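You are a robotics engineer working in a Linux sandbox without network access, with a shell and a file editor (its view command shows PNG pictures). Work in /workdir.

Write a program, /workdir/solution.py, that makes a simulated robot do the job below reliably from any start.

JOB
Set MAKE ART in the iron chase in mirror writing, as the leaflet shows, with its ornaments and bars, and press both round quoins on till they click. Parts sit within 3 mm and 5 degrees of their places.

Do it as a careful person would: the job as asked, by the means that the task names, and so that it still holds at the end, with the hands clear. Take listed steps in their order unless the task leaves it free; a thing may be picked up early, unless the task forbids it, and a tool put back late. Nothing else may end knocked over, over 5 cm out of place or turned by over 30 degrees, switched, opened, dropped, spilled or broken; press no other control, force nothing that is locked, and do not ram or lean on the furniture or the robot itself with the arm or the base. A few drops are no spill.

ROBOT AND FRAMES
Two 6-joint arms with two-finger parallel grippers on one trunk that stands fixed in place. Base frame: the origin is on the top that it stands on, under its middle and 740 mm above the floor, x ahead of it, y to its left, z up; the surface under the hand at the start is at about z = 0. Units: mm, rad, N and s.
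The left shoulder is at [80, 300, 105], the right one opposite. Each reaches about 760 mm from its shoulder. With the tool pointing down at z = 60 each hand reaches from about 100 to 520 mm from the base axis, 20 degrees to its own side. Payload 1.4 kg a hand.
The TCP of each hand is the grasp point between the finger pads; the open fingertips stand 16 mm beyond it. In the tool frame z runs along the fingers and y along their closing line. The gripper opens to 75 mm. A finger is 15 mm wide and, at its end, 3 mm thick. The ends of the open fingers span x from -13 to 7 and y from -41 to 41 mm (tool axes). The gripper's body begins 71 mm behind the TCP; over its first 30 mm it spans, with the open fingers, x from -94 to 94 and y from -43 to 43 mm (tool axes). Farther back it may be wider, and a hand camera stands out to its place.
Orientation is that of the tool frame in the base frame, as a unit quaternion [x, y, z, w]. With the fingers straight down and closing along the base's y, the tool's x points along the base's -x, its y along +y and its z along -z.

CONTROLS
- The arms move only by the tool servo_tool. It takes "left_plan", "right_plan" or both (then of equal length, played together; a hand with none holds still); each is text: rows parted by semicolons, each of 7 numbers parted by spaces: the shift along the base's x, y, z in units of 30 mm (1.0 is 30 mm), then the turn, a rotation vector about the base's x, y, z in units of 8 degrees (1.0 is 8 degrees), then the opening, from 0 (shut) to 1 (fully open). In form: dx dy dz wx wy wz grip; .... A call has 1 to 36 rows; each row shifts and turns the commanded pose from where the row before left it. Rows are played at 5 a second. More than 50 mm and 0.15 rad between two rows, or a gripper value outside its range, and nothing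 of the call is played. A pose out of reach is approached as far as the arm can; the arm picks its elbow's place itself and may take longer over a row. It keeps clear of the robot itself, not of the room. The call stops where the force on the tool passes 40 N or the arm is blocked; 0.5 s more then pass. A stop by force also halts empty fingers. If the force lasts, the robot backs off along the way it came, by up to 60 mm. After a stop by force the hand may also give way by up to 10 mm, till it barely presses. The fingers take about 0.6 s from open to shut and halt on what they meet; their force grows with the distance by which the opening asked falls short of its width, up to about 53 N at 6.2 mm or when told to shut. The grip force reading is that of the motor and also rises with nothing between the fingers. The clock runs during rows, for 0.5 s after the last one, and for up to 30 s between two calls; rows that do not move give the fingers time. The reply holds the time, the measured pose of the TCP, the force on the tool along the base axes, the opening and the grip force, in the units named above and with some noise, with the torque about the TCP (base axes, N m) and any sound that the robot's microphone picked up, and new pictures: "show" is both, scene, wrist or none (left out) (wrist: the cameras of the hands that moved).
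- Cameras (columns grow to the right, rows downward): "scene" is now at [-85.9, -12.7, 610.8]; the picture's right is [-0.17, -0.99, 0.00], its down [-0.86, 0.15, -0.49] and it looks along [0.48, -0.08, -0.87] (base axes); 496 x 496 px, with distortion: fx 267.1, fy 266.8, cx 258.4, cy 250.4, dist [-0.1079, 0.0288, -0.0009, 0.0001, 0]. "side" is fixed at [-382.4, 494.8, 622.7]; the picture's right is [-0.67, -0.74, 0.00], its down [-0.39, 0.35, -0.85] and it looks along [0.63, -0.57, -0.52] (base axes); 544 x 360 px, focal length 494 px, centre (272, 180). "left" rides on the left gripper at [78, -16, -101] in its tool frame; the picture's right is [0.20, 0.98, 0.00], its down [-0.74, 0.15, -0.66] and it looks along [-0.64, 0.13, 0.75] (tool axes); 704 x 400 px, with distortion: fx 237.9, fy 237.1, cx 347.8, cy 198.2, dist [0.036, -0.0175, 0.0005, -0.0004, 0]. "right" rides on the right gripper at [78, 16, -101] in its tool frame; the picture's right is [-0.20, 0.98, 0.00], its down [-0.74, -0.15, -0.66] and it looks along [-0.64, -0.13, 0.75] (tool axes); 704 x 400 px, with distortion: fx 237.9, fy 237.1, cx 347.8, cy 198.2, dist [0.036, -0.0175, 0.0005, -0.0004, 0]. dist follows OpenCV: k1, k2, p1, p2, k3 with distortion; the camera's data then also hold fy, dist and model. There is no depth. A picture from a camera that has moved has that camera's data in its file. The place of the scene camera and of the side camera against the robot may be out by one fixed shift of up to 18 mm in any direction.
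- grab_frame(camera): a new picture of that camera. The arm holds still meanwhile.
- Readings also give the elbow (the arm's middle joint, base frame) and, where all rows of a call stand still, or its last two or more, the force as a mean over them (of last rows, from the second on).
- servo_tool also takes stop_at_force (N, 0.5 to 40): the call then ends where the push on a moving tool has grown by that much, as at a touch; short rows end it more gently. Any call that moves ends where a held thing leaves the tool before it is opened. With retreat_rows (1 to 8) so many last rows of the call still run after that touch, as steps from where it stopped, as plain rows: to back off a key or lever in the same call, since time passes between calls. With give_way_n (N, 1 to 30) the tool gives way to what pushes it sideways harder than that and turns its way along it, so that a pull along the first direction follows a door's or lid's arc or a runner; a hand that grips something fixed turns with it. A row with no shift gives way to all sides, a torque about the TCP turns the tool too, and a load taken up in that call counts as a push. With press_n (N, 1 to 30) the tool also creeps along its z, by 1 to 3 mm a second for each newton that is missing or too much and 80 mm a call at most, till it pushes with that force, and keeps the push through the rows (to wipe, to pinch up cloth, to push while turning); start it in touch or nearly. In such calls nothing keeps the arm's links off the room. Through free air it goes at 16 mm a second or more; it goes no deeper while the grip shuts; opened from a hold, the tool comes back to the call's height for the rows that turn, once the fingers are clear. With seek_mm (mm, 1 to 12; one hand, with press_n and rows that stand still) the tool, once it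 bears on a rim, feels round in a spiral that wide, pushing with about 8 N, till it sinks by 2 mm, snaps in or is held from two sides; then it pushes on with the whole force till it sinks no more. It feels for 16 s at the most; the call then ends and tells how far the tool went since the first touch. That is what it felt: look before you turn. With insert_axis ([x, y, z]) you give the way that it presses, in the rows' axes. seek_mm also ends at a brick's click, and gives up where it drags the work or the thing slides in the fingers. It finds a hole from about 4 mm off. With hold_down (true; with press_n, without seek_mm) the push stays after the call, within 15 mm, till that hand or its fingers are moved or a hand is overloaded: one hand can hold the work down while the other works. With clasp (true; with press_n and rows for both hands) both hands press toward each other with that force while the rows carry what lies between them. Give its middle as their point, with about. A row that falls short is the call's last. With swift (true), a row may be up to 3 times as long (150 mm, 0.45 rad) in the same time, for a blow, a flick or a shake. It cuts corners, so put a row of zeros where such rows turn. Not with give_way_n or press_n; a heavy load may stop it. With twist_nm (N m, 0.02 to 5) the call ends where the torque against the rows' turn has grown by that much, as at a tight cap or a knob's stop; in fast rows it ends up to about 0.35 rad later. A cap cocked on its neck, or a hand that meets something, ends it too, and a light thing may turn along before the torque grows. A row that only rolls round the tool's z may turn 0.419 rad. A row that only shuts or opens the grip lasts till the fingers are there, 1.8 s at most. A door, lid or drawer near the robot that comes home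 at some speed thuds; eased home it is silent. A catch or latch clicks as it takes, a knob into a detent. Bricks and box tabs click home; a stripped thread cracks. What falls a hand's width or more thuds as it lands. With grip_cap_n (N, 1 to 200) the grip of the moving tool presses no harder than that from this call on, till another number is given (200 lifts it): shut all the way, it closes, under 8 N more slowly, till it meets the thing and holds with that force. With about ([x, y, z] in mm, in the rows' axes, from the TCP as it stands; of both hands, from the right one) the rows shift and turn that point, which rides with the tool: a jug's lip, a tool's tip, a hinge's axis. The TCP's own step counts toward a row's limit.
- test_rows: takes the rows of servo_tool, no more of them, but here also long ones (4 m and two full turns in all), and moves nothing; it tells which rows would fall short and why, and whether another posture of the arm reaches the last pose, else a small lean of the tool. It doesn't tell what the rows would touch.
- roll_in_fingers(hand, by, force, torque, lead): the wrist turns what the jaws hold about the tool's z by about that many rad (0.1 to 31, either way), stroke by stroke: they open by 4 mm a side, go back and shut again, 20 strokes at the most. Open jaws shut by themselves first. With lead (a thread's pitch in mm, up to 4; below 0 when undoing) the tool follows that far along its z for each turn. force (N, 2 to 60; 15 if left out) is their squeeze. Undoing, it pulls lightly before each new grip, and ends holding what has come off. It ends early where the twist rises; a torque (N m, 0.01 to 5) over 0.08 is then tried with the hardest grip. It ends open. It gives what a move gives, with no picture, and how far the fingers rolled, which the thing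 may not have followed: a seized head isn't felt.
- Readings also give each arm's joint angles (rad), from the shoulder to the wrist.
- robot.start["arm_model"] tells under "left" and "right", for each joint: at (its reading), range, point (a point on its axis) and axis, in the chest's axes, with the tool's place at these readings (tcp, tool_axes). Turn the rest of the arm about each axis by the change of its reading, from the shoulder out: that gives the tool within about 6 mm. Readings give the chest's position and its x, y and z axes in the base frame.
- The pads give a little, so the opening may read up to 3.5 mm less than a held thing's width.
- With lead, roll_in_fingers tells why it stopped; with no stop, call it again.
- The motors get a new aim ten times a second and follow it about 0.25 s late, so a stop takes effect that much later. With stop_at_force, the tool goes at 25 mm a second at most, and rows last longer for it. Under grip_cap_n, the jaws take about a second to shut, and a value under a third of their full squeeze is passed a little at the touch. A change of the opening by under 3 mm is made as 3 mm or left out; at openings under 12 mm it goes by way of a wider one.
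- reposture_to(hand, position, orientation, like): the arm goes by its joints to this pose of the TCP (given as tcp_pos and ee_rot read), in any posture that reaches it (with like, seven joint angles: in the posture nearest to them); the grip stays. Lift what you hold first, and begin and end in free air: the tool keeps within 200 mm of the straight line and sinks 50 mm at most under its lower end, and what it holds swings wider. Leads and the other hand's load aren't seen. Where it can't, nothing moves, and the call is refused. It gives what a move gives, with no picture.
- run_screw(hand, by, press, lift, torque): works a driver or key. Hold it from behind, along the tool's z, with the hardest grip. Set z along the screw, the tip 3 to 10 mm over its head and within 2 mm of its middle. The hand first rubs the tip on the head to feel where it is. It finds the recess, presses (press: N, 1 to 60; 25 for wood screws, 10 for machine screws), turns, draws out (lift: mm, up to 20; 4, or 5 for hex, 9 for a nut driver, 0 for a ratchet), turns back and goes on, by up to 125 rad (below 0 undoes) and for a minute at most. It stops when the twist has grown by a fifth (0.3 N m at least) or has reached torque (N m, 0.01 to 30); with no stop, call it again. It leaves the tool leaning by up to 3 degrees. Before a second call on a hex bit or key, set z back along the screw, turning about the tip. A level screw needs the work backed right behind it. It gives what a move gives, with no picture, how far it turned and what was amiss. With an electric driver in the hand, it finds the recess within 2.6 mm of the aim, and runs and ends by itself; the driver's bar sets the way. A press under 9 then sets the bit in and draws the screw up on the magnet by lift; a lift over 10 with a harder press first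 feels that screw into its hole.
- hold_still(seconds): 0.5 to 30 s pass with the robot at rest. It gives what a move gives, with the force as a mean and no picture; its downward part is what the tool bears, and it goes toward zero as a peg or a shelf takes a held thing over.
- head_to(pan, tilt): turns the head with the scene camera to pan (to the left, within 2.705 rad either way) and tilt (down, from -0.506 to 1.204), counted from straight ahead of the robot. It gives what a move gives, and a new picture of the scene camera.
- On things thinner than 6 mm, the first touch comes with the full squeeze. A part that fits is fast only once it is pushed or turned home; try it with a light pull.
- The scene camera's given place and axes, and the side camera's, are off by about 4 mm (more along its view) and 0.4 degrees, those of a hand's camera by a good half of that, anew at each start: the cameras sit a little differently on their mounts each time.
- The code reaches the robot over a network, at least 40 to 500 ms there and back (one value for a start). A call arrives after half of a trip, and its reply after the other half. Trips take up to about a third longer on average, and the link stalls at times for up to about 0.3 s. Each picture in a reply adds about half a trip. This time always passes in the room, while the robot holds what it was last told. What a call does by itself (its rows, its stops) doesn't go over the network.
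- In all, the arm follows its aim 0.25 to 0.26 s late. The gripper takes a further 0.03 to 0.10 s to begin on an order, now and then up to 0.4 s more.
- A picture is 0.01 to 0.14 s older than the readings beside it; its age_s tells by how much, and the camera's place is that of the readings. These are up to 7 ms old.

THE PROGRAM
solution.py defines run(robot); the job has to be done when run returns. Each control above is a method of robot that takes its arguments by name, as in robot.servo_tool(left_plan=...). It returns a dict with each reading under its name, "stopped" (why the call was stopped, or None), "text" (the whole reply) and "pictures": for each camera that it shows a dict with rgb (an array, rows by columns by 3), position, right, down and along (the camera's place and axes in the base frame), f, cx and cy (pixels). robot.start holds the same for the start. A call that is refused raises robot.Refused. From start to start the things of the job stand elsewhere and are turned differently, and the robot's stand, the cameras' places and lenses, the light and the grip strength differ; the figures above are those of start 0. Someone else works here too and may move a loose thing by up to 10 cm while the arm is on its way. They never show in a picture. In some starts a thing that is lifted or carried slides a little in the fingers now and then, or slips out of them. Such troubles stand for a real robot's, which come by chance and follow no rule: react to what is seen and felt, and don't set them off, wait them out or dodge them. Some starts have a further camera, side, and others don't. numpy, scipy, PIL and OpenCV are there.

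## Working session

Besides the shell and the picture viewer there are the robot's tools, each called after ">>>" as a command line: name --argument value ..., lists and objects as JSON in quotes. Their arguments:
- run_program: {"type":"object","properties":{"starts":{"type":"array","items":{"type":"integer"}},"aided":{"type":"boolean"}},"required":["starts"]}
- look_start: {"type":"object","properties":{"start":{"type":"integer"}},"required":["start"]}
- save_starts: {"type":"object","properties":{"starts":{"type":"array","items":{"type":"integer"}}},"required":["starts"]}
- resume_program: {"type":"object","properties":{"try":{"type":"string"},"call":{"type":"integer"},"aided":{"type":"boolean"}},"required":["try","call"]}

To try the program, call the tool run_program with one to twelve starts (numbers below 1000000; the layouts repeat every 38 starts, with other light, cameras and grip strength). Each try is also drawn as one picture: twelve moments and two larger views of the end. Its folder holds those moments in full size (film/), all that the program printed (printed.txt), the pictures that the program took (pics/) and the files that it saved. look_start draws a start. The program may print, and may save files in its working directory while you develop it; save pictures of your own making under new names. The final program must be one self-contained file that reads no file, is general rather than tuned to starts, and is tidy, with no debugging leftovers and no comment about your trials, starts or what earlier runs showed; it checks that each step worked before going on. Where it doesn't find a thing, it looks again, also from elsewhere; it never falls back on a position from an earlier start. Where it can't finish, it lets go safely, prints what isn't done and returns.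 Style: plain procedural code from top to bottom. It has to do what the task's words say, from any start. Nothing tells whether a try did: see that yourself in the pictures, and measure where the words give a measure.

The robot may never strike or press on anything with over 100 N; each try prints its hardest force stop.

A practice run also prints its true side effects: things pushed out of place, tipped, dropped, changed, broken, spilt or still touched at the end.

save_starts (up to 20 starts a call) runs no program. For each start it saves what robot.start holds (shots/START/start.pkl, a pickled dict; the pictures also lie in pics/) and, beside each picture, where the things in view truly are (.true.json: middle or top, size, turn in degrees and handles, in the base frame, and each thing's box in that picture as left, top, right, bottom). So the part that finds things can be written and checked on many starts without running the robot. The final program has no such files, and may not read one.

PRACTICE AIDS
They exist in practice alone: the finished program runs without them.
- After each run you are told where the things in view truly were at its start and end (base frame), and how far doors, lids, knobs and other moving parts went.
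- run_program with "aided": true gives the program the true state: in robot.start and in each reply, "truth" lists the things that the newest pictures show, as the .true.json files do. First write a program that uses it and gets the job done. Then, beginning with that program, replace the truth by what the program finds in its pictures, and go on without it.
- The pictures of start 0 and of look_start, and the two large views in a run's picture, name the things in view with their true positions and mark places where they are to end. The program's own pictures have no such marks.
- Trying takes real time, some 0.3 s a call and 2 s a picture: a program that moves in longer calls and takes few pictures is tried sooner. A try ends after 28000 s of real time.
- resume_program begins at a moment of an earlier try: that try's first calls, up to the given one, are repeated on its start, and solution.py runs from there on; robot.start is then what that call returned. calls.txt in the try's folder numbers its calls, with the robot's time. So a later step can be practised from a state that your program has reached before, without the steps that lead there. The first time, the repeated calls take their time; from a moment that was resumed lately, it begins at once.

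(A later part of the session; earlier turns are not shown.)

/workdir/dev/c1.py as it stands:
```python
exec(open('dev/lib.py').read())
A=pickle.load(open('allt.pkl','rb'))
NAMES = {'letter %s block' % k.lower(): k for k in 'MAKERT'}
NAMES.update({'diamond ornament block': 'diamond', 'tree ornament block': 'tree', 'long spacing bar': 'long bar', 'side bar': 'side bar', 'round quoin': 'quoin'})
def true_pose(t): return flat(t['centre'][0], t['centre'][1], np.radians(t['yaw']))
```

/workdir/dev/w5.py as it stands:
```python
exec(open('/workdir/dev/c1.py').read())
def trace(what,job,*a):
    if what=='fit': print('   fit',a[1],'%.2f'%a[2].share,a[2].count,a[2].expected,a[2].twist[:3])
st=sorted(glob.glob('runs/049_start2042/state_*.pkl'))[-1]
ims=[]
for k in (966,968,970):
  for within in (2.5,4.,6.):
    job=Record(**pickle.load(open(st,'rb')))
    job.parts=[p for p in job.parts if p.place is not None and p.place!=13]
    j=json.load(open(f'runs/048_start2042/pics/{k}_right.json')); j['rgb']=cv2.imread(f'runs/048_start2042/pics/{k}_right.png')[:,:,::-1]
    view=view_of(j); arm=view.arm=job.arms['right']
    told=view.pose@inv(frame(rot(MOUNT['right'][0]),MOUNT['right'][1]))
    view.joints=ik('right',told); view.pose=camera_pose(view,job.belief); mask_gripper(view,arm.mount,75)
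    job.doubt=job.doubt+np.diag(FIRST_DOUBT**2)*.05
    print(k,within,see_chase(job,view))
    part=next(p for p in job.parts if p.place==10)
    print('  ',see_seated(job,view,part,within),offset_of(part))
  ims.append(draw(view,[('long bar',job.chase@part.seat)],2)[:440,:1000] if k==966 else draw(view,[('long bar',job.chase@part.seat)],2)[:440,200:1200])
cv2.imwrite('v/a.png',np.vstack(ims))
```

```bash
cd /workdir && python3 dev/w4.py 049_start2042 049_start2080 049_start2118 | cut -c1-190 | head -120
```

```text
049_start2042
 #126 seen [-1.49 -1.46 31.13] true [ 0.31 -1.6  33.5 ] err [-1.8   0.14 -2.37] tilt seen 0.4 true 1 eye [106.1  -17.73 123.66] sh 0.97 0.98 [(-34.9, 0)]
 #127 seen [ 1.45  3.42 17.07] true [ 3.82  4.12 18.5 ] err [-2.37 -0.7  -1.43] tilt seen 0.6 true 1 eye [110.15 -12.7  108.28] sh 0.98 0.95 [(-34.9, 0)]
 #128 seen [-0.93  0.78 17.05] true [ 1.57  1.3  18.5 ] err [-2.5  -0.52 -1.45] tilt seen 1.1 true 1 eye [108.51 -14.12 107.78] sh 0.99 0.98 [(-34.9, 0)]
 #129 seen [-0.69 -0.04 17.37] true [ 1.48  0.31 19.5 ] err [-2.18 -0.34 -2.13] tilt seen 1.2 true 1 eye [108.57 -14.32 108.72] sh 1.00 0.93 [(-34.9, 0)]
 #130 seen [-1.75 -0.51 17.77] true [ 0.4 -0.6 19.5] err [-2.15  0.1  -1.73] tilt seen 1.4 true 1 eye [107.63 -14.65 108.92] sh 0.99 0.91 [(-34.9, 0)]
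 #131 seen [-7.64 -0.13  7.96] true [-5.58 -0.08 10.5 ] err [-2.07 -0.05 -2.54] tilt seen 1.2 true 0 eye [102.28 -16.11  98.22] sh 0.99 0.98 [(-34.9, 0)]
 #132 seen [-3.35  1.58 13.06] true [-1.42  1.56 15.5 ] err [-1.93  0.01 -2.44] tilt seen 1.0 true 1 eye [106.27 -13.97 103.99] sh 0.99 0.98 [(-34.9, 0)]
 #133 seen [ 3.59  2.55 16.09] true [ 5.73  2.95 18.5 ] err [-2.14 -0.39 -2.41] tilt seen 0.7 true 2 eye [110.92 -12.33 109.92] sh 1.00 0.91 [(-34.9, 0)]
 #134 seen [ 1.13  0.16 15.45] true [ 3.48  0.13 17.5 ] err [-2.34  0.02 -2.05] tilt seen 1.1 true 2 eye [109.13 -13.65 108.41] sh 1.00 0.86 [(-34.9, 0)]
 #135 seen [-0.26 -0.87 15.46] true [ 2.39 -0.78 17.5 ] err [-2.65 -0.1  -2.04] tilt seen 1.2 true 2 eye [108.35 -14.61 107.65] sh 0.99 0.98 [(-34.9, 0)]
 #136 seen [-5.17 -0.88 10.61] true [-3.59 -0.25 12.5 ] err [-1.58 -0.62 -1.89] tilt seen 1.3 true 1 eye [104.23 -15.02 101.73] sh 1.00 0.84 [(-34.9, 0)]
 #137 seen [-2.86  0.84 12.91] true [-0.42  1.48 15.5 ] err [-2.43 -0.64 -2.59] tilt seen 0.9 true 1 eye [106.03 -13.74 104.88] sh 0.99 0.95 [(-34.9, 0)]
 #138 seen [ 4.29  3.56 16.64] true [ 6.81  3.86 18.5 ] err [-2.52 -0.3  -1.86] tilt seen 1.2 true 3 eye [110.91 -11.24 110.98] sh 1.00 0.93 [(-34.9, 0)]
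 #139 seen [ 1.15  0.55 17.16] true [ 3.56  1.13 19.5 ] err [-2.41 -0.58 -2.34] tilt seen 1.4 true 2 eye [108.86 -12.85 110.32] sh 1.00 0.98 [(-34.9, 0)]
 #140 seen [-2.42 -1.26 18.25] true [ 0.4 -0.6 20.5] err [-2.82 -0.66 -2.25] tilt seen 1.7 true 2 eye [106.58 -14.34 110.12] sh 0.99 0.98 [(-34.9, 0)]
 #141 seen [ 0.31  0.67 17.88] true [ 2.57  1.22 20.5 ] err [-2.26 -0.54 -2.62] tilt seen 1.3 true 2 eye [108.27 -13.   111.14] sh 0.99 0.95 [(-34.9, 0)]
 #142 seen [-0.4   0.24 11.17] true [ 2.48  0.22 13.5 ] err [-2.88  0.02 -2.33] tilt seen 1.2 true 3 eye [106.72 -13.92 105.49] sh 1.00 0.93 [(-34.9, 0)]
 #143 seen [-0.26  0.23 13.29] true [ 2.48  0.22 15.5 ] err [-2.74  0.01 -2.21] tilt seen 1.4 true 2 eye [107.37 -13.18 107.12] sh 1.00 0.84 [(-34.9, 0)]
 #144 seen [ 4.12 -0.67 15.93] true [ 6.46 -0.13 18.5 ] err [-2.35 -0.54 -2.57] tilt seen 0.6 true 1 eye [113.03 -14.92 108.08] sh 0.99 0.95 [(-34.9, 0)]
 #145 seen [ 0.97 -0.81 16.25] true [ 3.39 -0.86 18.5 ] err [-2.42  0.06 -2.25] tilt seen 1.1 true 1 eye [111.04 -15.53 106.81] sh 1.00 0.93 [(-34.9, 0)]
 #146 seen [ 1.22  0.57 16.17] true [ 4.56  1.04 18.5 ] err [-3.34 -0.47 -2.33] tilt seen 0.9 true 1 eye [111.16 -14.88 106.67] sh 0.98 0.91 [(-34.9, 0)]
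 #147 seen [ 1.04  0.94 11.49] true [ 3.56  1.13 13.5 ] err [-2.52 -0.19 -2.01] tilt seen 0.6 true 1 eye [110.34 -15.27 102.92] sh 1.00 0.96 [(-34.9, 0)]
 #148 seen [ 1.4   1.3  13.56] true [ 4.56  1.04 15.5 ] err [-3.15  0.26 -1.94] tilt seen 0.6 true 1 eye [111.02 -14.76 104.59] sh 0.99 0.93 [(-34.9, 0)]
 #149 seen [ 1.69  1.58 18.35] true [ 4.65  2.04 20.5 ] err [-2.96 -0.46 -2.15] tilt seen 0.9 true 1 eye [111.93 -13.97 108.7 ] sh 1.00 0.93 [(-34.9, 0)]
 #150 seen [-0.06  0.72 18.61] true [ 2.57  1.22 20.5 ] err [-2.63 -0.49 -1.89] tilt seen 1.3 true 0 eye [110.62 -14.53 108.47] sh 1.00 0.91 [(-34.9, 0)]
 #151 seen [-0.16  1.02 11.44] true [ 2.57  1.22 13.5 ] err [-2.73 -0.2  -2.06] tilt seen 0.6 true 1 eye [109.62 -15.36 102.33] sh 1.00 0.91 [(-34.9, 0)]
 #152 seen [-0.19  0.81 16.79] true [ 2.57  1.22 18.5 ] err [-2.75 -0.4  -1.71] tilt seen 0.8 true 1 eye [110.3  -14.74 106.83] sh 1.00 0.89 [(-34.9, 0)]
 #153 seen [-0.34  1.1  16.68] true [ 2.57  1.22 18.5 ] err [-2.91 -0.12 -1.82] tilt seen 0.8 true 1 eye [110.16 -14.42 106.84] sh 1.00 0.87 [(-34.9, 0)]
 #154 seen [ 0.07 -1.68 14.4 ] true [ 3.3  -1.86 16.5 ] err [-3.24  0.18 -2.1 ] tilt seen 1.1 true 1 eye [110.27 -16.08 105.15] sh 0.99 0.84 [(-34.9, 0)]
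 #155 seen [ 0.58 -0.87 11.33] true [ 3.39 -0.86 13.5 ] err [-2.81 -0.01 -2.17] tilt seen 0.7 true 1 eye [110.42 -15.73 102.78] sh 1.00 0.89 [(-34.9, 0)]
 #156 seen [-0.27 -1.3  19.8 ] true [ 2.39 -0.78 22.5 ] err [-2.66 -0.53 -2.7 ] tilt seen 1.5 true 1 eye [110.55 -15.56 110.07] sh 0.99 0.91 [(-34.9, 0)]
 #157 seen [-0.1  -0.98 19.72] true [ 3.39 -0.86 22.5 ] err [-3.49 -0.12 -2.78] tilt seen 1.3 true 1 eye [110.73 -15.56 110.03] sh 1.00 0.89 [(-34.9, 0)]
 #158 seen [ 0.47 -0.22 11.13] true [ 3.48  0.13 13.5 ] err [-3.01 -0.36 -2.37] tilt seen 0.2 true 2 eye [109.35 -16.03 103.54] sh 0.99 0.93 [(-34.9, 0)]
 #159 seen [ 1.21  0.01 12.05] true [ 3.48  0.13 14.5 ] err [-2.26 -0.12 -2.45] tilt seen 0.3 true 2 eye [110.02 -15.72 104.33] sh 1.00 0.89 [(-34.9, 0)]
 #160 seen [ 2.97  1.5  15.76] true [ 5.64  1.95 18.5 ] err [-2.67 -0.45 -2.74] tilt seen 0.2 true 2 eye [111.94 -13.88 107.72] sh 1.00 0.89 [(-34.9, 0)]
 #161 seen [ 1.16  0.72 15.87] true [ 3.56  1.13 18.5 ] err [-2.4  -0.41 -2.63] tilt seen 0.5 true 1 eye [110.71 -14.35 107.13] sh 0.99 0.87 [(-34.9, 0)]
 #162 seen [-0.19 -0.38 16.03] true [ 2.48  0.22 18.5 ] err [-2.67 -0.6  -2.47] tilt seen 0.9 true 1 eye [109.8  -14.95 106.54] sh 0.99 0.91 [(-34.9, 0)]
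 #163 seen [-0.22  0.04 11.5 ] true [ 2.48  0.22 13.5 ] err [-2.7  -0.18 -2.  ] tilt seen 0.5 true 1 eye [109.4  -14.98 102.6 ] sh 1.00 0.91 [(-34.9, 0)]
 #164 seen [-0.47 -0.31 15.62] true [ 2.48  0.22 17.5 ] err [-2.95 -0.53 -1.88] tilt seen 1.0 true 1 eye [109.67 -14.79 106.02] sh 0.99 0.87 [(-34.9, 0)]
 #165 seen [ 1.46  3.67 14.69] true [ 3.82  4.12 16.5 ] err [-2.36 -0.45 -1.81] tilt seen 0.3 true 1 eye [111.24 -12.8  105.28] sh 0.98 0.89 [(-34.9, 0)]
 #166 seen [-2.33  1.06 14.66] true [ 0.57  1.39 16.5 ] err [-2.91 -0.33 -1.84] tilt seen 1.2 true 1 eye [108.77 -13.65 103.71] sh 0.99 0.93 [(-34.9, 0)]
 #167 seen [-5.16  1.45 11.53] true [-2.41  1.65 13.5 ] err [-2.75 -0.2  -1.97] tilt seen 1.2 true 0 eye [105.85 -14.24 100.38] sh 0.98 0.80 [(-34.9, 0)]
 #168 seen [-4.98  3.83 14.69] true [-2.24  3.64 16.5 ] err [-2.74  0.19 -1.81] tilt seen 1.6 true 0 eye [106.81 -12.07 102.81] sh 0.99 0.93 [(-34.9, 0)]
 #169 seen [ 2.17 -0.36 17.51] true [ 4.47  0.04 19.5 ] err [-2.31 -0.41 -1.99] tilt seen 2.0 true 2 eye [111.38 -13.15 109.43] sh 1.00 0.96 [(-34.9, 0)]
 #170 seen [-0.05 -1.93 17.96] true [ 2.3  -1.77 20.5 ] err [-2.35 -0.16 -2.54] tilt seen 2.3 true 2 eye [109.82 -14.17 109.  ] sh 0.99 0.96 [(-34.9, 0)]
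 #171 seen [-0.75 -2.27 17.79] true [ 1.31 -1.69 19.5 ] err [-2.06 -0.58 -1.71] tilt seen 2.4 true 3 eye [109.46 -14.36 108.47] sh 0.98 0.91 [(-34.9, 0)]
 #172 seen [-0.86 -1.34 11.41] true [ 1.4  -0.69 13.5 ] err [-2.26 -0.65 -2.09] tilt seen 1.6 true 2 eye [108.18 -14.75 103.55] sh 1.00 0.91 [(-34.9, 0)]
 #173 seen [-0.85 -1.35 13.38] true [ 1.4  -0.69 15.5 ] err [-2.25 -0.66 -2.12] tilt seen 1.8 true 2 eye [108.9  -14.31 104.8 ] sh 0.99 0.76 [(-34.9, 0)]
 #174 seen [ 2.06  1.74 19.43] true [ 4.65  2.04 21.5 ] err [-2.58 -0.3  -2.07] tilt seen 1.6 true 2 eye [111.97 -11.79 110.85] sh 0.99 0.93 [(-34.9, 0)]
 #175 seen [ 2.23  1.51 21.01] true [ 4.65  2.04 23.5 ] err [-2.41 -0.52 -2.49] tilt seen 1.7 true 2 eye [112.02 -11.97 112.86] sh 0.99 0.96 [(-34.9, 0)]
 #176 seen [-0.33  0.12 20.78] true [ 2.48  0.22 23.5 ] err [-2.81 -0.1  -2.72] tilt seen 2.0 true 2 eye [110.4  -12.91 111.73] sh 0.99 0.93 [(-34.9, 0)]
 #177 seen [ 0.12 -0.56 20.29] true [ 3.48  0.13 22.5 ] err [-3.35 -0.69 -2.21] tilt seen 2.2 true 2 eye [110.5  -13.18 111.48] sh 1.00 0.93 [(-34.9, 0)]
 #178 seen [ 0.36  0.6  11.24] true [ 3.56  1.13 13.5 ] err [-3.21 -0.52 -2.26] tilt seen 1.3 true 3 eye [109.23 -13.67 103.97] sh 1.00 0.96 [(-34.9, 0)]
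 #179 seen [ 0.42  0.62 14.36] true [ 3.56  1.13 16.5 ] err [-3.15 -0.51 -2.14] tilt seen 1.5 true 2 eye [109.97 -13.1  106.62] sh 1.00 0.85 [(-34.9, 0)]
 #180 seen [ 2.82  2.49 16.59] true [ 5.73  2.95 19.5 ] err [-2.91 -0.46 -2.91] tilt seen 1.4 true 3 eye [111.9  -11.61 109.11] sh 0.99 0.91 [(-34.9, 0)]
 #181 seen [ 0.39  0.32 16.89] true [ 3.48  0.13 19.5 ] err [-3.08  0.19 -2.61] tilt seen 1.8 true 2 eye [110.37 -12.9  108.38] sh 1.00 0.93 [(-34.9, 0)]
 #182 seen [ 0.4  -0.55 16.6 ] true [ 3.48  0.13 18.5 ] err [-3.07 -0.68 -1.9 ] tilt seen 2.0 true 3 eye [110.29 -13.36 108.05] sh 1.00 0.89 [(-34.9, 0)]
 #183 seen [-0.22  0.8  17.45] true [ 2.57  1.22 19.5 ] err [-2.79 -0.42 -2.05] tilt seen 1.6 true 2 eye [109.69 -12.83 108.63] sh 1.00 0.91 [(-34.9, 0)]
 #184 seen [-1.42 -0.44 11.24] true [ 1.48  0.31 13.5 ] err [-2.9  -0.74 -2.26] tilt seen 1.6 true 3 eye [107.8  -14.27 103.32] sh 1.00 0.89 [(-34.9, 0)]
 #194 seen [ 0.95 -0.3  30.98] true [ 2.48  0.22 31.5 ] err [-1.53 -0.52 -0.52] tilt seen 0.3 true 3 eye [124.44 -14.77 100.66] sh 1.00 0.80 [(-34.9, 0)]
 #195 seen [ 1.43  2.33 18.23] true [ 2.74  3.21 18.5 ] err [-1.31 -0.88 -0.27] tilt seen 0.1 true 3 eye [124.88 -12.96  87.52] sh 0.98 0.89 [(-34.9, 0)]
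 #196 seen [-1.07 -0.93 19.61] true [-0.6  -0.52 20.5 ] err [-0.48 -0.41 -0.89] tilt seen 1.5 true 4 eye [122.84 -15.16  87.68] sh 0.95 0.72 [(-34.9, 0)]
 #197 seen [-2.41 -1.08 20.25] true [-1.59 -0.43 20.5 ] err [-0.82 -0.65 -0.25] tilt seen 1.9 true 5 eye [122.01 -15.51  87.52] sh 0.93 0.76 [(-34.9, 0)]
 #198 seen [-0.14 -0.05  1.27] true [0.49 0.39 1.5 ] err [-0.63 -0.44 -0.23] tilt seen 1.8 true 3 eye [121.35 -15.86  71.93] sh 0.98 0.82 [(-34.9, 0)]
 #199 seen [-0.04 -0.05  1.42] true [0.49 0.39 1.5 ] err [-0.53 -0.44 -0.08] tilt seen 2.7 true 2 eye [120.84 -16.29  72.47] sh 0.96 0.73 [(-34.9, 0)]
 #200 seen [ 0.14 -0.06  1.4 ] true [0.49 0.39 1.5 ] err [-0.35 -0.46 -0.1 ] tilt seen 2.9 true 2 eye [121.29 -16.    72.11] sh 0.97 0.73 [(-34.9, 0)]
 #203 seen [ 0.95  4.71 29.31] true [ 1.13  5.72 30.5 ] err [-0.18 -1.01 -1.19] tilt seen 0.8 true 1 eye [ 15.53 122.6  110.81] sh 0.98 0.91 [(-34.9, 0)]
 #204 seen [ 1.33  2.53 17.62] true [ 1.95  3.64 18.5 ] err [-0.62 -1.11 -0.88] tilt seen 0.5 true 0 eye [ 16.85 121.28  98.11] sh 0.95 0.94 [(-34.9, 0)]
 #205 seen [-0.69 -1.38 19.82] true [-0.39 -0.17 20.5 ] err [-0.3  -1.21 -0.68] tilt seen 1.3 true 1 eye [ 14.83 118.78  98.3 ] sh 0.96 0.94 [(-34.9, 0)]
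 #206 seen [ 0.15 -0.17 21.2 ] true [ 0.69  0.74 22.5 ] err [-0.55 -0.91 -1.3 ] tilt seen 1.1 true 1 eye [ 15.41 119.44 100.24] sh 0.97 0.98 [(-34.9, 0)]
 #207 seen [ 0.31  0.21 21.77] true [ 0.78  1.74 22.5 ] err [-0.48 -1.53 -0.73] tilt seen 1.0 true 1 eye [ 15.38 119.67 101.04] sh 0.96 0.96 [(-34.9, 0)]
 #208 seen [-0.63 -1.07  0.58] true [-0.39 -0.17  1.5 ] err [-0.24 -0.91 -0.92] tilt seen 1.5 true 2 eye [ 12.43 116.22  83.48] sh 0.99 0.81 [(-34.9, 0)]
 #209 seen [-0.44 -0.89  0.95] true [-0.39 -0.17  1.5 ] err [-0.05 -0.72 -0.55] tilt seen 1.7 true 2 eye [ 12.28 116.23  84.3 ] sh 0.99 0.81 [(-34.9, 0)]
049_start2080
 #120 seen [ 3.49 -1.16 29.5 ] true [ 3.39 -0.86 30.5 ] err [ 0.1  -0.29 -1.  ] tilt seen 0.7 true 1 eye [112.66 -16.55 119.98] sh 1.00 0.91 [(-34.9, 0)]
 #121 seen [ 0.06  1.49 16.29] true [ 0.66  2.39 16.5 ] err [-0.6  -0.89 -0.21] tilt seen 1.2 true 1 eye [110.04 -13.86 105.91] sh 1.00 0.95 [(-34.9, 0)]
 #122 seen [-1.54 -0.58 15.53] true [-0.6  -0.52 16.5 ] err [-0.94 -0.06 -0.97] tilt seen 1.7 true 1 eye [109.19 -14.21 105.02] sh 0.99 0.98 [(-34.9, 0)]
 #123 seen [-0.73 -0.    0.49] true [0.49 0.39 1.5 ] err [-1.22 -0.4  -1.01] tilt seen 0.9 true 1 eye [108.34 -15.03  92.28] sh 0.99 0.60 [(-34.9, 0)]
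 #124 seen [-1.28 -0.11  0.32] true [0.49 0.39 1.5 ] err [-1.77 -0.5  -1.18] tilt seen 2.2 true 1 eye [107.96 -15.24  92.57] sh 0.99 0.74 [(-34.9, 0)]
 #127 seen [ 5.02  1.18 29.23] true [ 4.85  2.38 29.5 ] err [ 0.17 -1.2  -0.27] tilt seen 1.6 true 1 eye [ 18.54 117.95 104.65] sh 1.00 0.93 [(-34.9, 0)]
 #128 seen [ 0.71  2.63 14.08] true [ 0.96  3.73 14.5 ] err [-0.25 -1.1  -0.42] tilt seen 1.3 true 3 eye [ 18.19 121.31  85.92] sh 1.00 0.93 [(-34.9, 0)]
 #129 seen [ 0.29  0.4  11.59] true [ 0.78  1.74 12.5 ] err [-0.49 -1.33 -0.91] tilt seen 1.7 true 4 eye [ 17.31 120.07  82.09] sh 1.00 0.73 [(-34.9, 0)]
 #130 seen [1.61 1.67 9.19] true [1.87 2.64 9.5 ] err [-0.26 -0.98 -0.31] tilt seen 3.3 true 4 eye [ 18.41 120.63  79.69] sh 1.00 0.86 [(-34.9, 0)]
 #131 seen [ 0.45 -0.39  7.61] true [0.69 0.74 8.5 ] err [-0.25 -1.13 -0.89] tilt seen 4.3 true 4 eye [ 17.82 119.36  77.04] sh 0.99 0.87 [(-34.9, 0)]
 #132 seen [-0.35 -0.26  1.13] true [-0.3   0.83  1.5 ] err [-0.05 -1.09 -0.37] tilt seen 3.8 true 4 eye [ 16.88 118.84  71.82] sh 0.99 0.77 [(-34.9, 0)]
 #133 seen [-0.43 -0.51  1.13] true [-0.3   0.83  1.5 ] err [-0.13 -1.34 -0.37] tilt seen 3.8 true 4 eye [ 16.66 118.66  71.87] sh 1.00 0.73 [(-34.9, 0)]
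049_start2118
 #121 seen [ 1.45 -0.5  31.41] true [ 2.48  0.22 32.5 ] err [-1.03 -0.72 -1.09] tilt seen 1.1 true 1 eye [106.39 -14.85 120.6 ] sh 1.00 1.00 [(-34.9, 0)]
 #122 seen [-0.17 -1.14 17.82] true [ 0.4 -0.6 18.5] err [-0.56 -0.54 -0.68] tilt seen 1.4 true 1 eye [104.   -17.34 107.94] sh 1.00 1.00 [(-34.9, 0)]
 #123 seen [-1.12 -0.57 17.33] true [-0.6  -0.52 18.5 ] err [-0.52 -0.05 -1.17] tilt seen 1.8 true 2 eye [103.39 -17.32 107.02] sh 0.99 0.98 [(-34.9, 0)]
 #124 seen [-1.34 -1.09 16.84] true [-0.6  -0.52 17.5 ] err [-0.74 -0.57 -0.66] tilt seen 1.7 true 2 eye [103.33 -17.57 106.7 ] sh 1.00 0.98 [(-34.9, 0)]
 #125 seen [-0.54 -0.36  0.6 ] true [0.49 0.39 1.5 ] err [-1.03 -0.75 -0.9 ] tilt seen 2.1 true 2 eye [102.04 -18.35  92.37] sh 1.00 0.91 [(-34.9, 0)]
 #126 seen [-0.76 -0.38  0.55] true [0.49 0.39 1.5 ] err [-1.25 -0.77 -0.95] tilt seen 2.1 true 2 eye [101.8  -18.42  92.51] sh 1.00 0.81 [(-34.9, 0)]
 #130 seen [ 1.35  3.2  28.21] true [ 2.04  4.64 29.5 ] err [-0.69 -1.44 -1.29] tilt seen 0.5 true 1 eye [ 15.4  117.68 100.58] sh 0.94 0.95 [(-34.9, 0)]
 #131 seen [ 1.31  1.12 16.57] true [ 1.87  2.64 17.5 ] err [-0.56 -1.53 -0.93] tilt seen 0.9 true 1 eye [ 16.9  116.47  87.32] sh 0.97 0.95 [(-34.9, 0)]
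 #132 seen [-0.31 -0.51 16.67] true [ 0.78  1.74 17.5 ] err [-1.1  -2.25 -0.83] tilt seen 1.4 true 2 eye [ 15.46 115.34  86.63] sh 0.95 0.95 [(-34.9, 0)]
 #133 seen [-2.13 -1.52 16.47] true [-1.38 -0.08 17.5 ] err [-0.74 -1.44 -1.03] tilt seen 2.0 true 2 eye [ 14.58 114.58  85.74] sh 0.94 0.93 [(-34.9, 0)]
 #134 seen [ 0.06 -0.96 15.6 ] true [ 0.69  0.74 16.5 ] err [-0.63 -1.7  -0.9 ] tilt seen 1.5 true 2 eye [ 15.86 115.1   85.31] sh 0.94 0.91 [(-34.9, 0)]
 #135 seen [-0.61 -1.56  0.16] true [-0.3   0.83  1.5 ] err [-0.31 -2.38 -1.34] tilt seen 0.4 true 1 eye [ 14.32 113.54  71.86] sh 0.97 0.79 [(-34.9, 0)]
 #136 seen [-0.61 -1.93  0.15] true [-0.39 -0.17  1.5 ] err [-0.22 -1.76 -1.35] tilt seen 0.3 true 1 eye [ 14.29 113.27  71.79] sh 0.96 0.72 [(-34.9, 0)]
```

```bash
cd /workdir && ls runs | tail -30; grep -n "STATE\|peck\|quoin " runs/049_start2042/trace.txt | grep -v " fit " | tail -70 | cut -c1-160; ls runs/049_start2042 | head -50; head -5 runs/049_start2042/calls.txt | cut -c1-200
```

```text
045_start11
046_start11
046_start22
046_start26
046_start3
046_start35
046_start4
047_start11
047_start22
047_start27
047_start33
047_start9
048_start2018
048_start2025
048_start2036
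048_start2037
048_start2038
048_start2039
048_start2040
048_start2041
048_start2042
048_start2043
048_start2044
048_start2045
049_start142
049_start2042
049_start2080
049_start2118
049_start2156
049_start79
1493:[680 1144s] PLAN quoin right 0.87 26 46 1.22 None
1512:[688 1159s] lie quoin (3.141592653589793, 0, 0) 0.6013428 0
1515:[688 1159s] lie quoin (1.5707963267948966, 0, 0) 0.8500366 0
1518:[688 1159s] lie quoin (1.5707963267948966, 0, 0) 0.8500366 0
1521:[688 1159s] lie quoin (1.5707963267948966, 0, 0) 0.8500366 0
1525:[688 1159s] lie quoin (1.5707963267948966, 0, 0) 0.8500366 0.6
1528:[688 1159s] lie quoin (1.5707963267948966, 0, 0) 0.8500366 0
1531:[688 1159s] lie quoin (1.5707963267948966, 0, 0) 0.8500366 0
1534:[688 1159s] lie quoin (1.5707963267948966, 0, 0) 0.8500366 0
1537:[688 1159s] lie quoin (1.5707963267948966, 0, 0) 0.8500366 0
1540:[688 1159s] lie quoin (1.5707963267948966, 0, 0) 0.8500366 0
1543:[688 1159s] lie quoin (1.5707963267948966, 0, 0) 0.8500366 0
1547:[688 1159s] lie quoin (1.5707963267948966, 0, 0) 0.8500366 0.56
1550:[688 1159s] lie quoin (1.5707963267948966, 0, 0) 0.8500366 0
1554:[688 1159s] lie quoin (0, 0, 0) 0.6013428 0.9
1555:[688 1159s] STATE 12 quoin
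1558:[688 1159s] PLAN quoin right 0.87 26 46 0.92 None
1583:[699 1184s] peck [-0.5  0. ] [0. 0.]
1626:[720 1210s] quoin 8 [-7.83 -0.14  7.96]
1628:[721 1212s] peck [-0.5  0. ] [-1.5  -0.07]
1659:[734 1228s] quoin 8 [-5.29 -1.06 10.61]
1661:[735 1230s] peck [-1.3  0. ] [-3.  -0.6]
1703:[756 1256s] quoin 8 [-0.26  0.09 11.17]
1705:[757 1258s] peck [-0.5  0. ] [-2.48 -0.55]
1737:[770 1273s] quoin 8 [ 0.98  1.01 11.49]
1739:[771 1275s] peck [-0.5  1.3] [-1.74 -0.05]
1767:[783 1290s] quoin 8 [-0.22  1.09 11.44]
1769:[784 1292s] peck [-0.5 -1.3] [-1.6  -0.15]
1792:[793 1303s] quoin 8 [ 0.53 -0.98 11.33]
1794:[794 1305s] peck [0.5 0. ] [-1.08  0.01]
1810:[799 1311s] quoin 8 [ 0.5  -0.25 11.13]
1812:[800 1312s] peck [-0.5  0. ] [-1.09 -0.12]
1844:[814 1329s] quoin 8 [-0.24 -0.05 11.5 ]
1846:[815 1331s] peck [-2.   1.5] [-0.96 -0.14]
1870:[824 1342s] quoin 8 [-5.36  1.42 11.53]
1872:[825 1344s] peck [-2.  -1.5] [-2.46 -0.18]
1907:[841 1364s] quoin 8 [-0.8  -1.6  11.41]
1909:[842 1366s] peck [-0.5  0. ] [-1.86 -0.24]
1952:[863 1392s] quoin 8 [ 0.47  0.42 11.24]
1954:[864 1394s] peck [-0.5  0. ] [-1.38 -0.03]
1994:[883 1417s] quoin 8 [-1.29 -0.67 11.24]
1996:[884 1419s] SETBACK the quoin does not go onto its pin
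2009:[891 1434s] SETBACK the quoin was laid aside and has to be read anew
2018:[895 1442s] lie quoin (3.141592653589793, 0, 0) 0.6833984 0
2021:[895 1442s] lie quoin (1.5707963267948966, 0, 0) 0.82114255 0.56
2024:[895 1442s] lie quoin (1.5707963267948966, 0, 0) 0.82114255 0
2028:[895 1442s] lie quoin (1.5707963267948966, 0, 0) 0.82114255 0.61
2031:[895 1442s] lie quoin (1.5707963267948966, 0, 0) 0.82114255 0
2034:[895 1442s] lie quoin (1.5707963267948966, 0, 0) 0.82114255 0
2037:[895 1442s] lie quoin (1.5707963267948966, 0, 0) 0.82114255 0
2040:[895 1442s] lie quoin (1.5707963267948966, 0, 0) 0.82114255 0
2043:[895 1442s] lie quoin (1.5707963267948966, 0, 0) 0.82114255 0
2046:[895 1442s] lie quoin (1.5707963267948966, 0, 0) 0.82114255 0
2050:[895 1442s] lie quoin (1.5707963267948966, 0, 0) 0.82114255 0.64
2053:[895 1442s] lie quoin (1.5707963267948966, 0, 0) 0.82114255 0
2056:[895 1442s] lie quoin (1.5707963267948966, 0, 0) 0.82114255 0
2059:[895 1442s] lie quoin (0, 0, 0) 0.6833984 0.85
2060:[895 1442s] STATE 11 side bar
2120:[925 1498s] STATE 12 quoin
2129:[930 1506s] PLAN quoin right 1.95 26 46 3.05 None
2158:[944 1529s] peck [-0.5  0. ] [0. 0.]
2191:[959 1548s] quoin 8 [-0.43  0.01  1.27]
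2197:[961 1552s] quoin 26 [-0.48  0.04  1.43]
2203:[963 1559s] quoin 33 [-0.34 -0.02  1.41]
2208:[966 1568s] STATE 13 quoin
2211:[966 1568s] PLAN quoin right 1.95 26 46 1.95 None
2239:[979 1594s] peck [ 0.  -0.5] [0. 0.]
2283:[1002 1623s] quoin 8 [-0.41 -0.96  0.58]
2289:[1004 1628s] quoin 26 [-0.19 -0.75  0.96]
2411:[1017 1661s] STATE end
calls.txt
data.pkl
film
film.png
npics.txt
pics
printed.txt
solution.py
state_0041.pkl
state_0100.pkl
state_0113.pkl
state_0135.pkl
state_0147.pkl
state_0172.pkl
state_0187.pkl
state_0214.pkl
state_0228.pkl
state_0252.pkl
state_0280.pkl
state_0313.pkl
state_0336.pkl
state_0364.pkl
state_0398.pkl
state_0411.pkl
state_0447.pkl
state_0467.pkl
state_0488.pkl
state_0501.pkl
state_0522.pkl
state_0538.pkl
state_0570.pkl
state_0582.pkl
state_0617.pkl
state_0646.pkl
state_0675.pkl
state_0688.pkl
state_0895.pkl
state_0925.pkl
state_0966.pkl
state_1017.pkl
trace.txt
truths.pkl
views.pkl
1 0.7 s test_rows
2 0.8 s test_rows
3 4.2 s servo_tool
4 5.5 s servo_tool
5 5.5 s grab_frame
```

```bash
cd /workdir && python3 dev/w5.py; grep -n "def colour_at" -A22 src/70_find.py; sed -n 1,60p src/70_find.py
```

```text
   fit chase 1.00 211 211 [-2.33 -1.88  0.52]
966 2.5 True
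   fit long bar 1.00 42 42 [-1.26  2.05  0.01]
   True (array([-9.74, -2.05]), np.float64(-0.023575530190337535))
   fit chase 1.00 211 211 [-2.33 -1.88  0.52]
966 4.0 True
   fit long bar 1.00 42 42 [-2.31  2.05  0.01]
   True (array([-9.69, -2.05]), np.float64(-0.024004706504407558))
   fit chase 1.00 211 211 [-2.33 -1.88  0.52]
966 6.0 True
   fit long bar 1.00 42 42 [-1.38  2.05  0.  ]
   True (array([-9.62, -2.05]), np.float64(-0.02412612022689431))
   fit chase 0.90 159 177 [-1.78  0.19  0.54]
968 2.5 True
   fit long bar 0.54 63 116 [0.23 2.58 0.  ]
   True (array([-0.23, -2.58]), np.float64(-0.026878685796503987))
   fit chase 0.90 159 177 [-1.78  0.19  0.54]
968 4.0 True
   fit long bar 0.59 66 111 [-0.74  2.63  0.  ]
   True (array([ 0.74, -2.63]), np.float64(-0.027724850313241012))
   fit chase 0.90 159 177 [-1.78  0.19  0.54]
968 6.0 True
   fit long bar 0.79 133 169 [ -2.58 -10.9    0.04]
   True (array([ 2.58, 10.9 ]), np.float64(-0.028490421124066634))
   fit chase 0.94 233 249 [-0.68 -1.71  0.61]
970 2.5 True
   fit long bar 0.97 61 63 [ 1.07  2.11 -0.01]
   True (array([-1.07, -2.11]), np.float64(-0.027378158282568288))
   fit chase 0.94 233 249 [-0.68 -1.71  0.61]
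970 4.0 True
   fit long bar 0.97 61 63 [ 1.07  2.13 -0.  ]
   True (array([-1.07, -2.13]), np.float64(-0.027980260692944903))
   fit chase 0.94 233 249 [-0.68 -1.71  0.61]
970 6.0 True
   fit long bar 0.97 61 63 [ 1.07  2.13 -0.  ]
   True (array([-1.07, -2.13]), np.float64(-0.02818839922676797))
30:def colour_at(view, points, *names):
31-    """How much of these colours the view shows at points of the base frame, given as rows and columns."""
32-    if not hasattr(view, 'colours'):
33-        sort_colours(view)
34-    uv = pixels(view, apply(inv(view.pose), points))
35-    return [sample(view.colours[name], uv) for name in names]
36-
37-
38-def search_flat(score, low, high):
39-    """The x, y and turn within a range that score best. score takes a stack of poses."""
40-    random = np.random.default_rng(1)
41-    tries, spread = random.uniform(low, high, (12000, 3)), np.array([20, 20, .12])
42-    for _ in range(8):
43-        poses = np.tile(np.eye(4), (len(tries), 1, 1))
44-        poses[:, :3, :3], poses[:, :2, 3] = Rotation.from_euler('z', tries[:, 2:]).as_matrix(), tries[:, :2]
45-        scores = np.concatenate([score(some) for some in np.array_split(poses, len(poses) // 1000)])
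46-        best = tries[np.argsort(-scores)[:25]]
47-        tries, spread = np.vstack([best, np.repeat(best, 40, 0) + random.normal(size=(1000, 3)) * spread]), .65 * spread
48-    return best[0], scores.max()
49-
50-
51-def shown_share(views, poses, points, name):
52-    """For each pose, the share of its points that the views show in a colour."""
# ---------------------------------------------------------------- finding the chase, the leaflet and the parts

GROUND = np.stack(np.meshgrid(np.arange(-200., 801, 10), np.arange(-850., 851, 10), 0., indexing='ij'), -1)[:, :, 0]
LEAFLET = frame(rot([np.radians(58), 0, 0]))   # the sheet's plane, from the middle of its lower edge
TOUCH = np.ones((3, 3), np.uint8)


def sort_colours(view):
    """Sorts a picture's pixels by their colour against the table's, the bluest of its large bright areas."""
    logs = np.log(cv2.GaussianBlur(view.rgb, (0, 0), .8) + 10)
    some = logs[::4, ::4][view.free[::4, ::4] > 0]
    some = some[some[:, 1] > np.percentile(some[:, 1], 90) - .6]
    order = np.argsort(some[:, 2] - some[:, 0])
    logs -= np.median(some[order[int(.82 * len(order)):int(.96 * len(order))]], 0)
    light, warm, red = logs[..., 0], logs[..., 0] - logs[..., 2], logs[..., 0] - logs[..., 1]
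    colours = {'table': (abs(warm) < .11) & (abs(red) < .1) & (light > -.8),
               'iron': (abs(warm - .23) < .12) & (abs(red - .13) < .07) & (light > -.8) & (light < .1),
               'paper': (abs(warm - .25) < .17) & ((red > .11) | (view.rgb[..., 0] > 240)) & (light > .05),
               'block': (warm > .5) & (red > .35 * warm) & (red < .51 * warm),
               'long bar': (warm > .65) & (red > .52 * warm) & (red < .68 * warm),
               'side bar': warm < -.35,
               'quoin': (warm > .8) & (red > .15 * warm) & (red < .34 * warm),
               'diamond': (warm > .7) & (red > .68 * warm),
               'tree': red < .3 * warm - .2,
               'relief': np.exp(light - np.maximum(0, red - .35)),
               'seen': np.ones_like(light)}
    view.colours = {name: (mask * view.free).astype(np.float32) for name, mask in colours.items()}


def colour_at(view, points, *names):
    """How much of these colours the view shows at points of the base frame, given as rows and columns."""
    if not hasattr(view, 'colours'):
        sort_colours(view)
    uv = pixels(view, apply(inv(view.pose), points))
    return [sample(view.colours[name], uv) for name in names]


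def search_flat(score, low, high):
    """The x, y and turn within a range that score best. score takes a stack of poses."""
    random = np.random.default_rng(1)
    tries, spread = random.uniform(low, high, (12000, 3)), np.array([20, 20, .12])
    for _ in range(8):
        poses = np.tile(np.eye(4), (len(tries), 1, 1))
        poses[:, :3, :3], poses[:, :2, 3] = Rotation.from_euler('z', tries[:, 2:]).as_matrix(), tries[:, :2]
        scores = np.concatenate([score(some) for some in np.array_split(poses, len(poses) // 1000)])
        best = tries[np.argsort(-scores)[:25]]
        tries, spread = np.vstack([best, np.repeat(best, 40, 0) + random.normal(size=(1000, 3)) * spread]), .65 * spread
    return best[0], scores.max()


def shown_share(views, poses, points, name):
    """For each pose, the share of its points that the views show in a colour."""
    placed = np.einsum('pij,nj->pni', poses[:, :3, :3], points) + poses[:, None, :3, 3]
    return np.mean([colour_at(view, placed, name)[0].mean(1) for view in views], 0)


def find_chase(job, views):
    """Finds the chase in the scene camera's pictures, up to a half turn. Tells whether it did."""
    rim = outline(corners(OUTER[0] - 7, OUTER[1] - 7, WALL_TOP), 20)[:, :3]
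    around = outline(corners(OUTER[0] + 14, OUTER[1] + 14, 4), 22)[:, :3]
```

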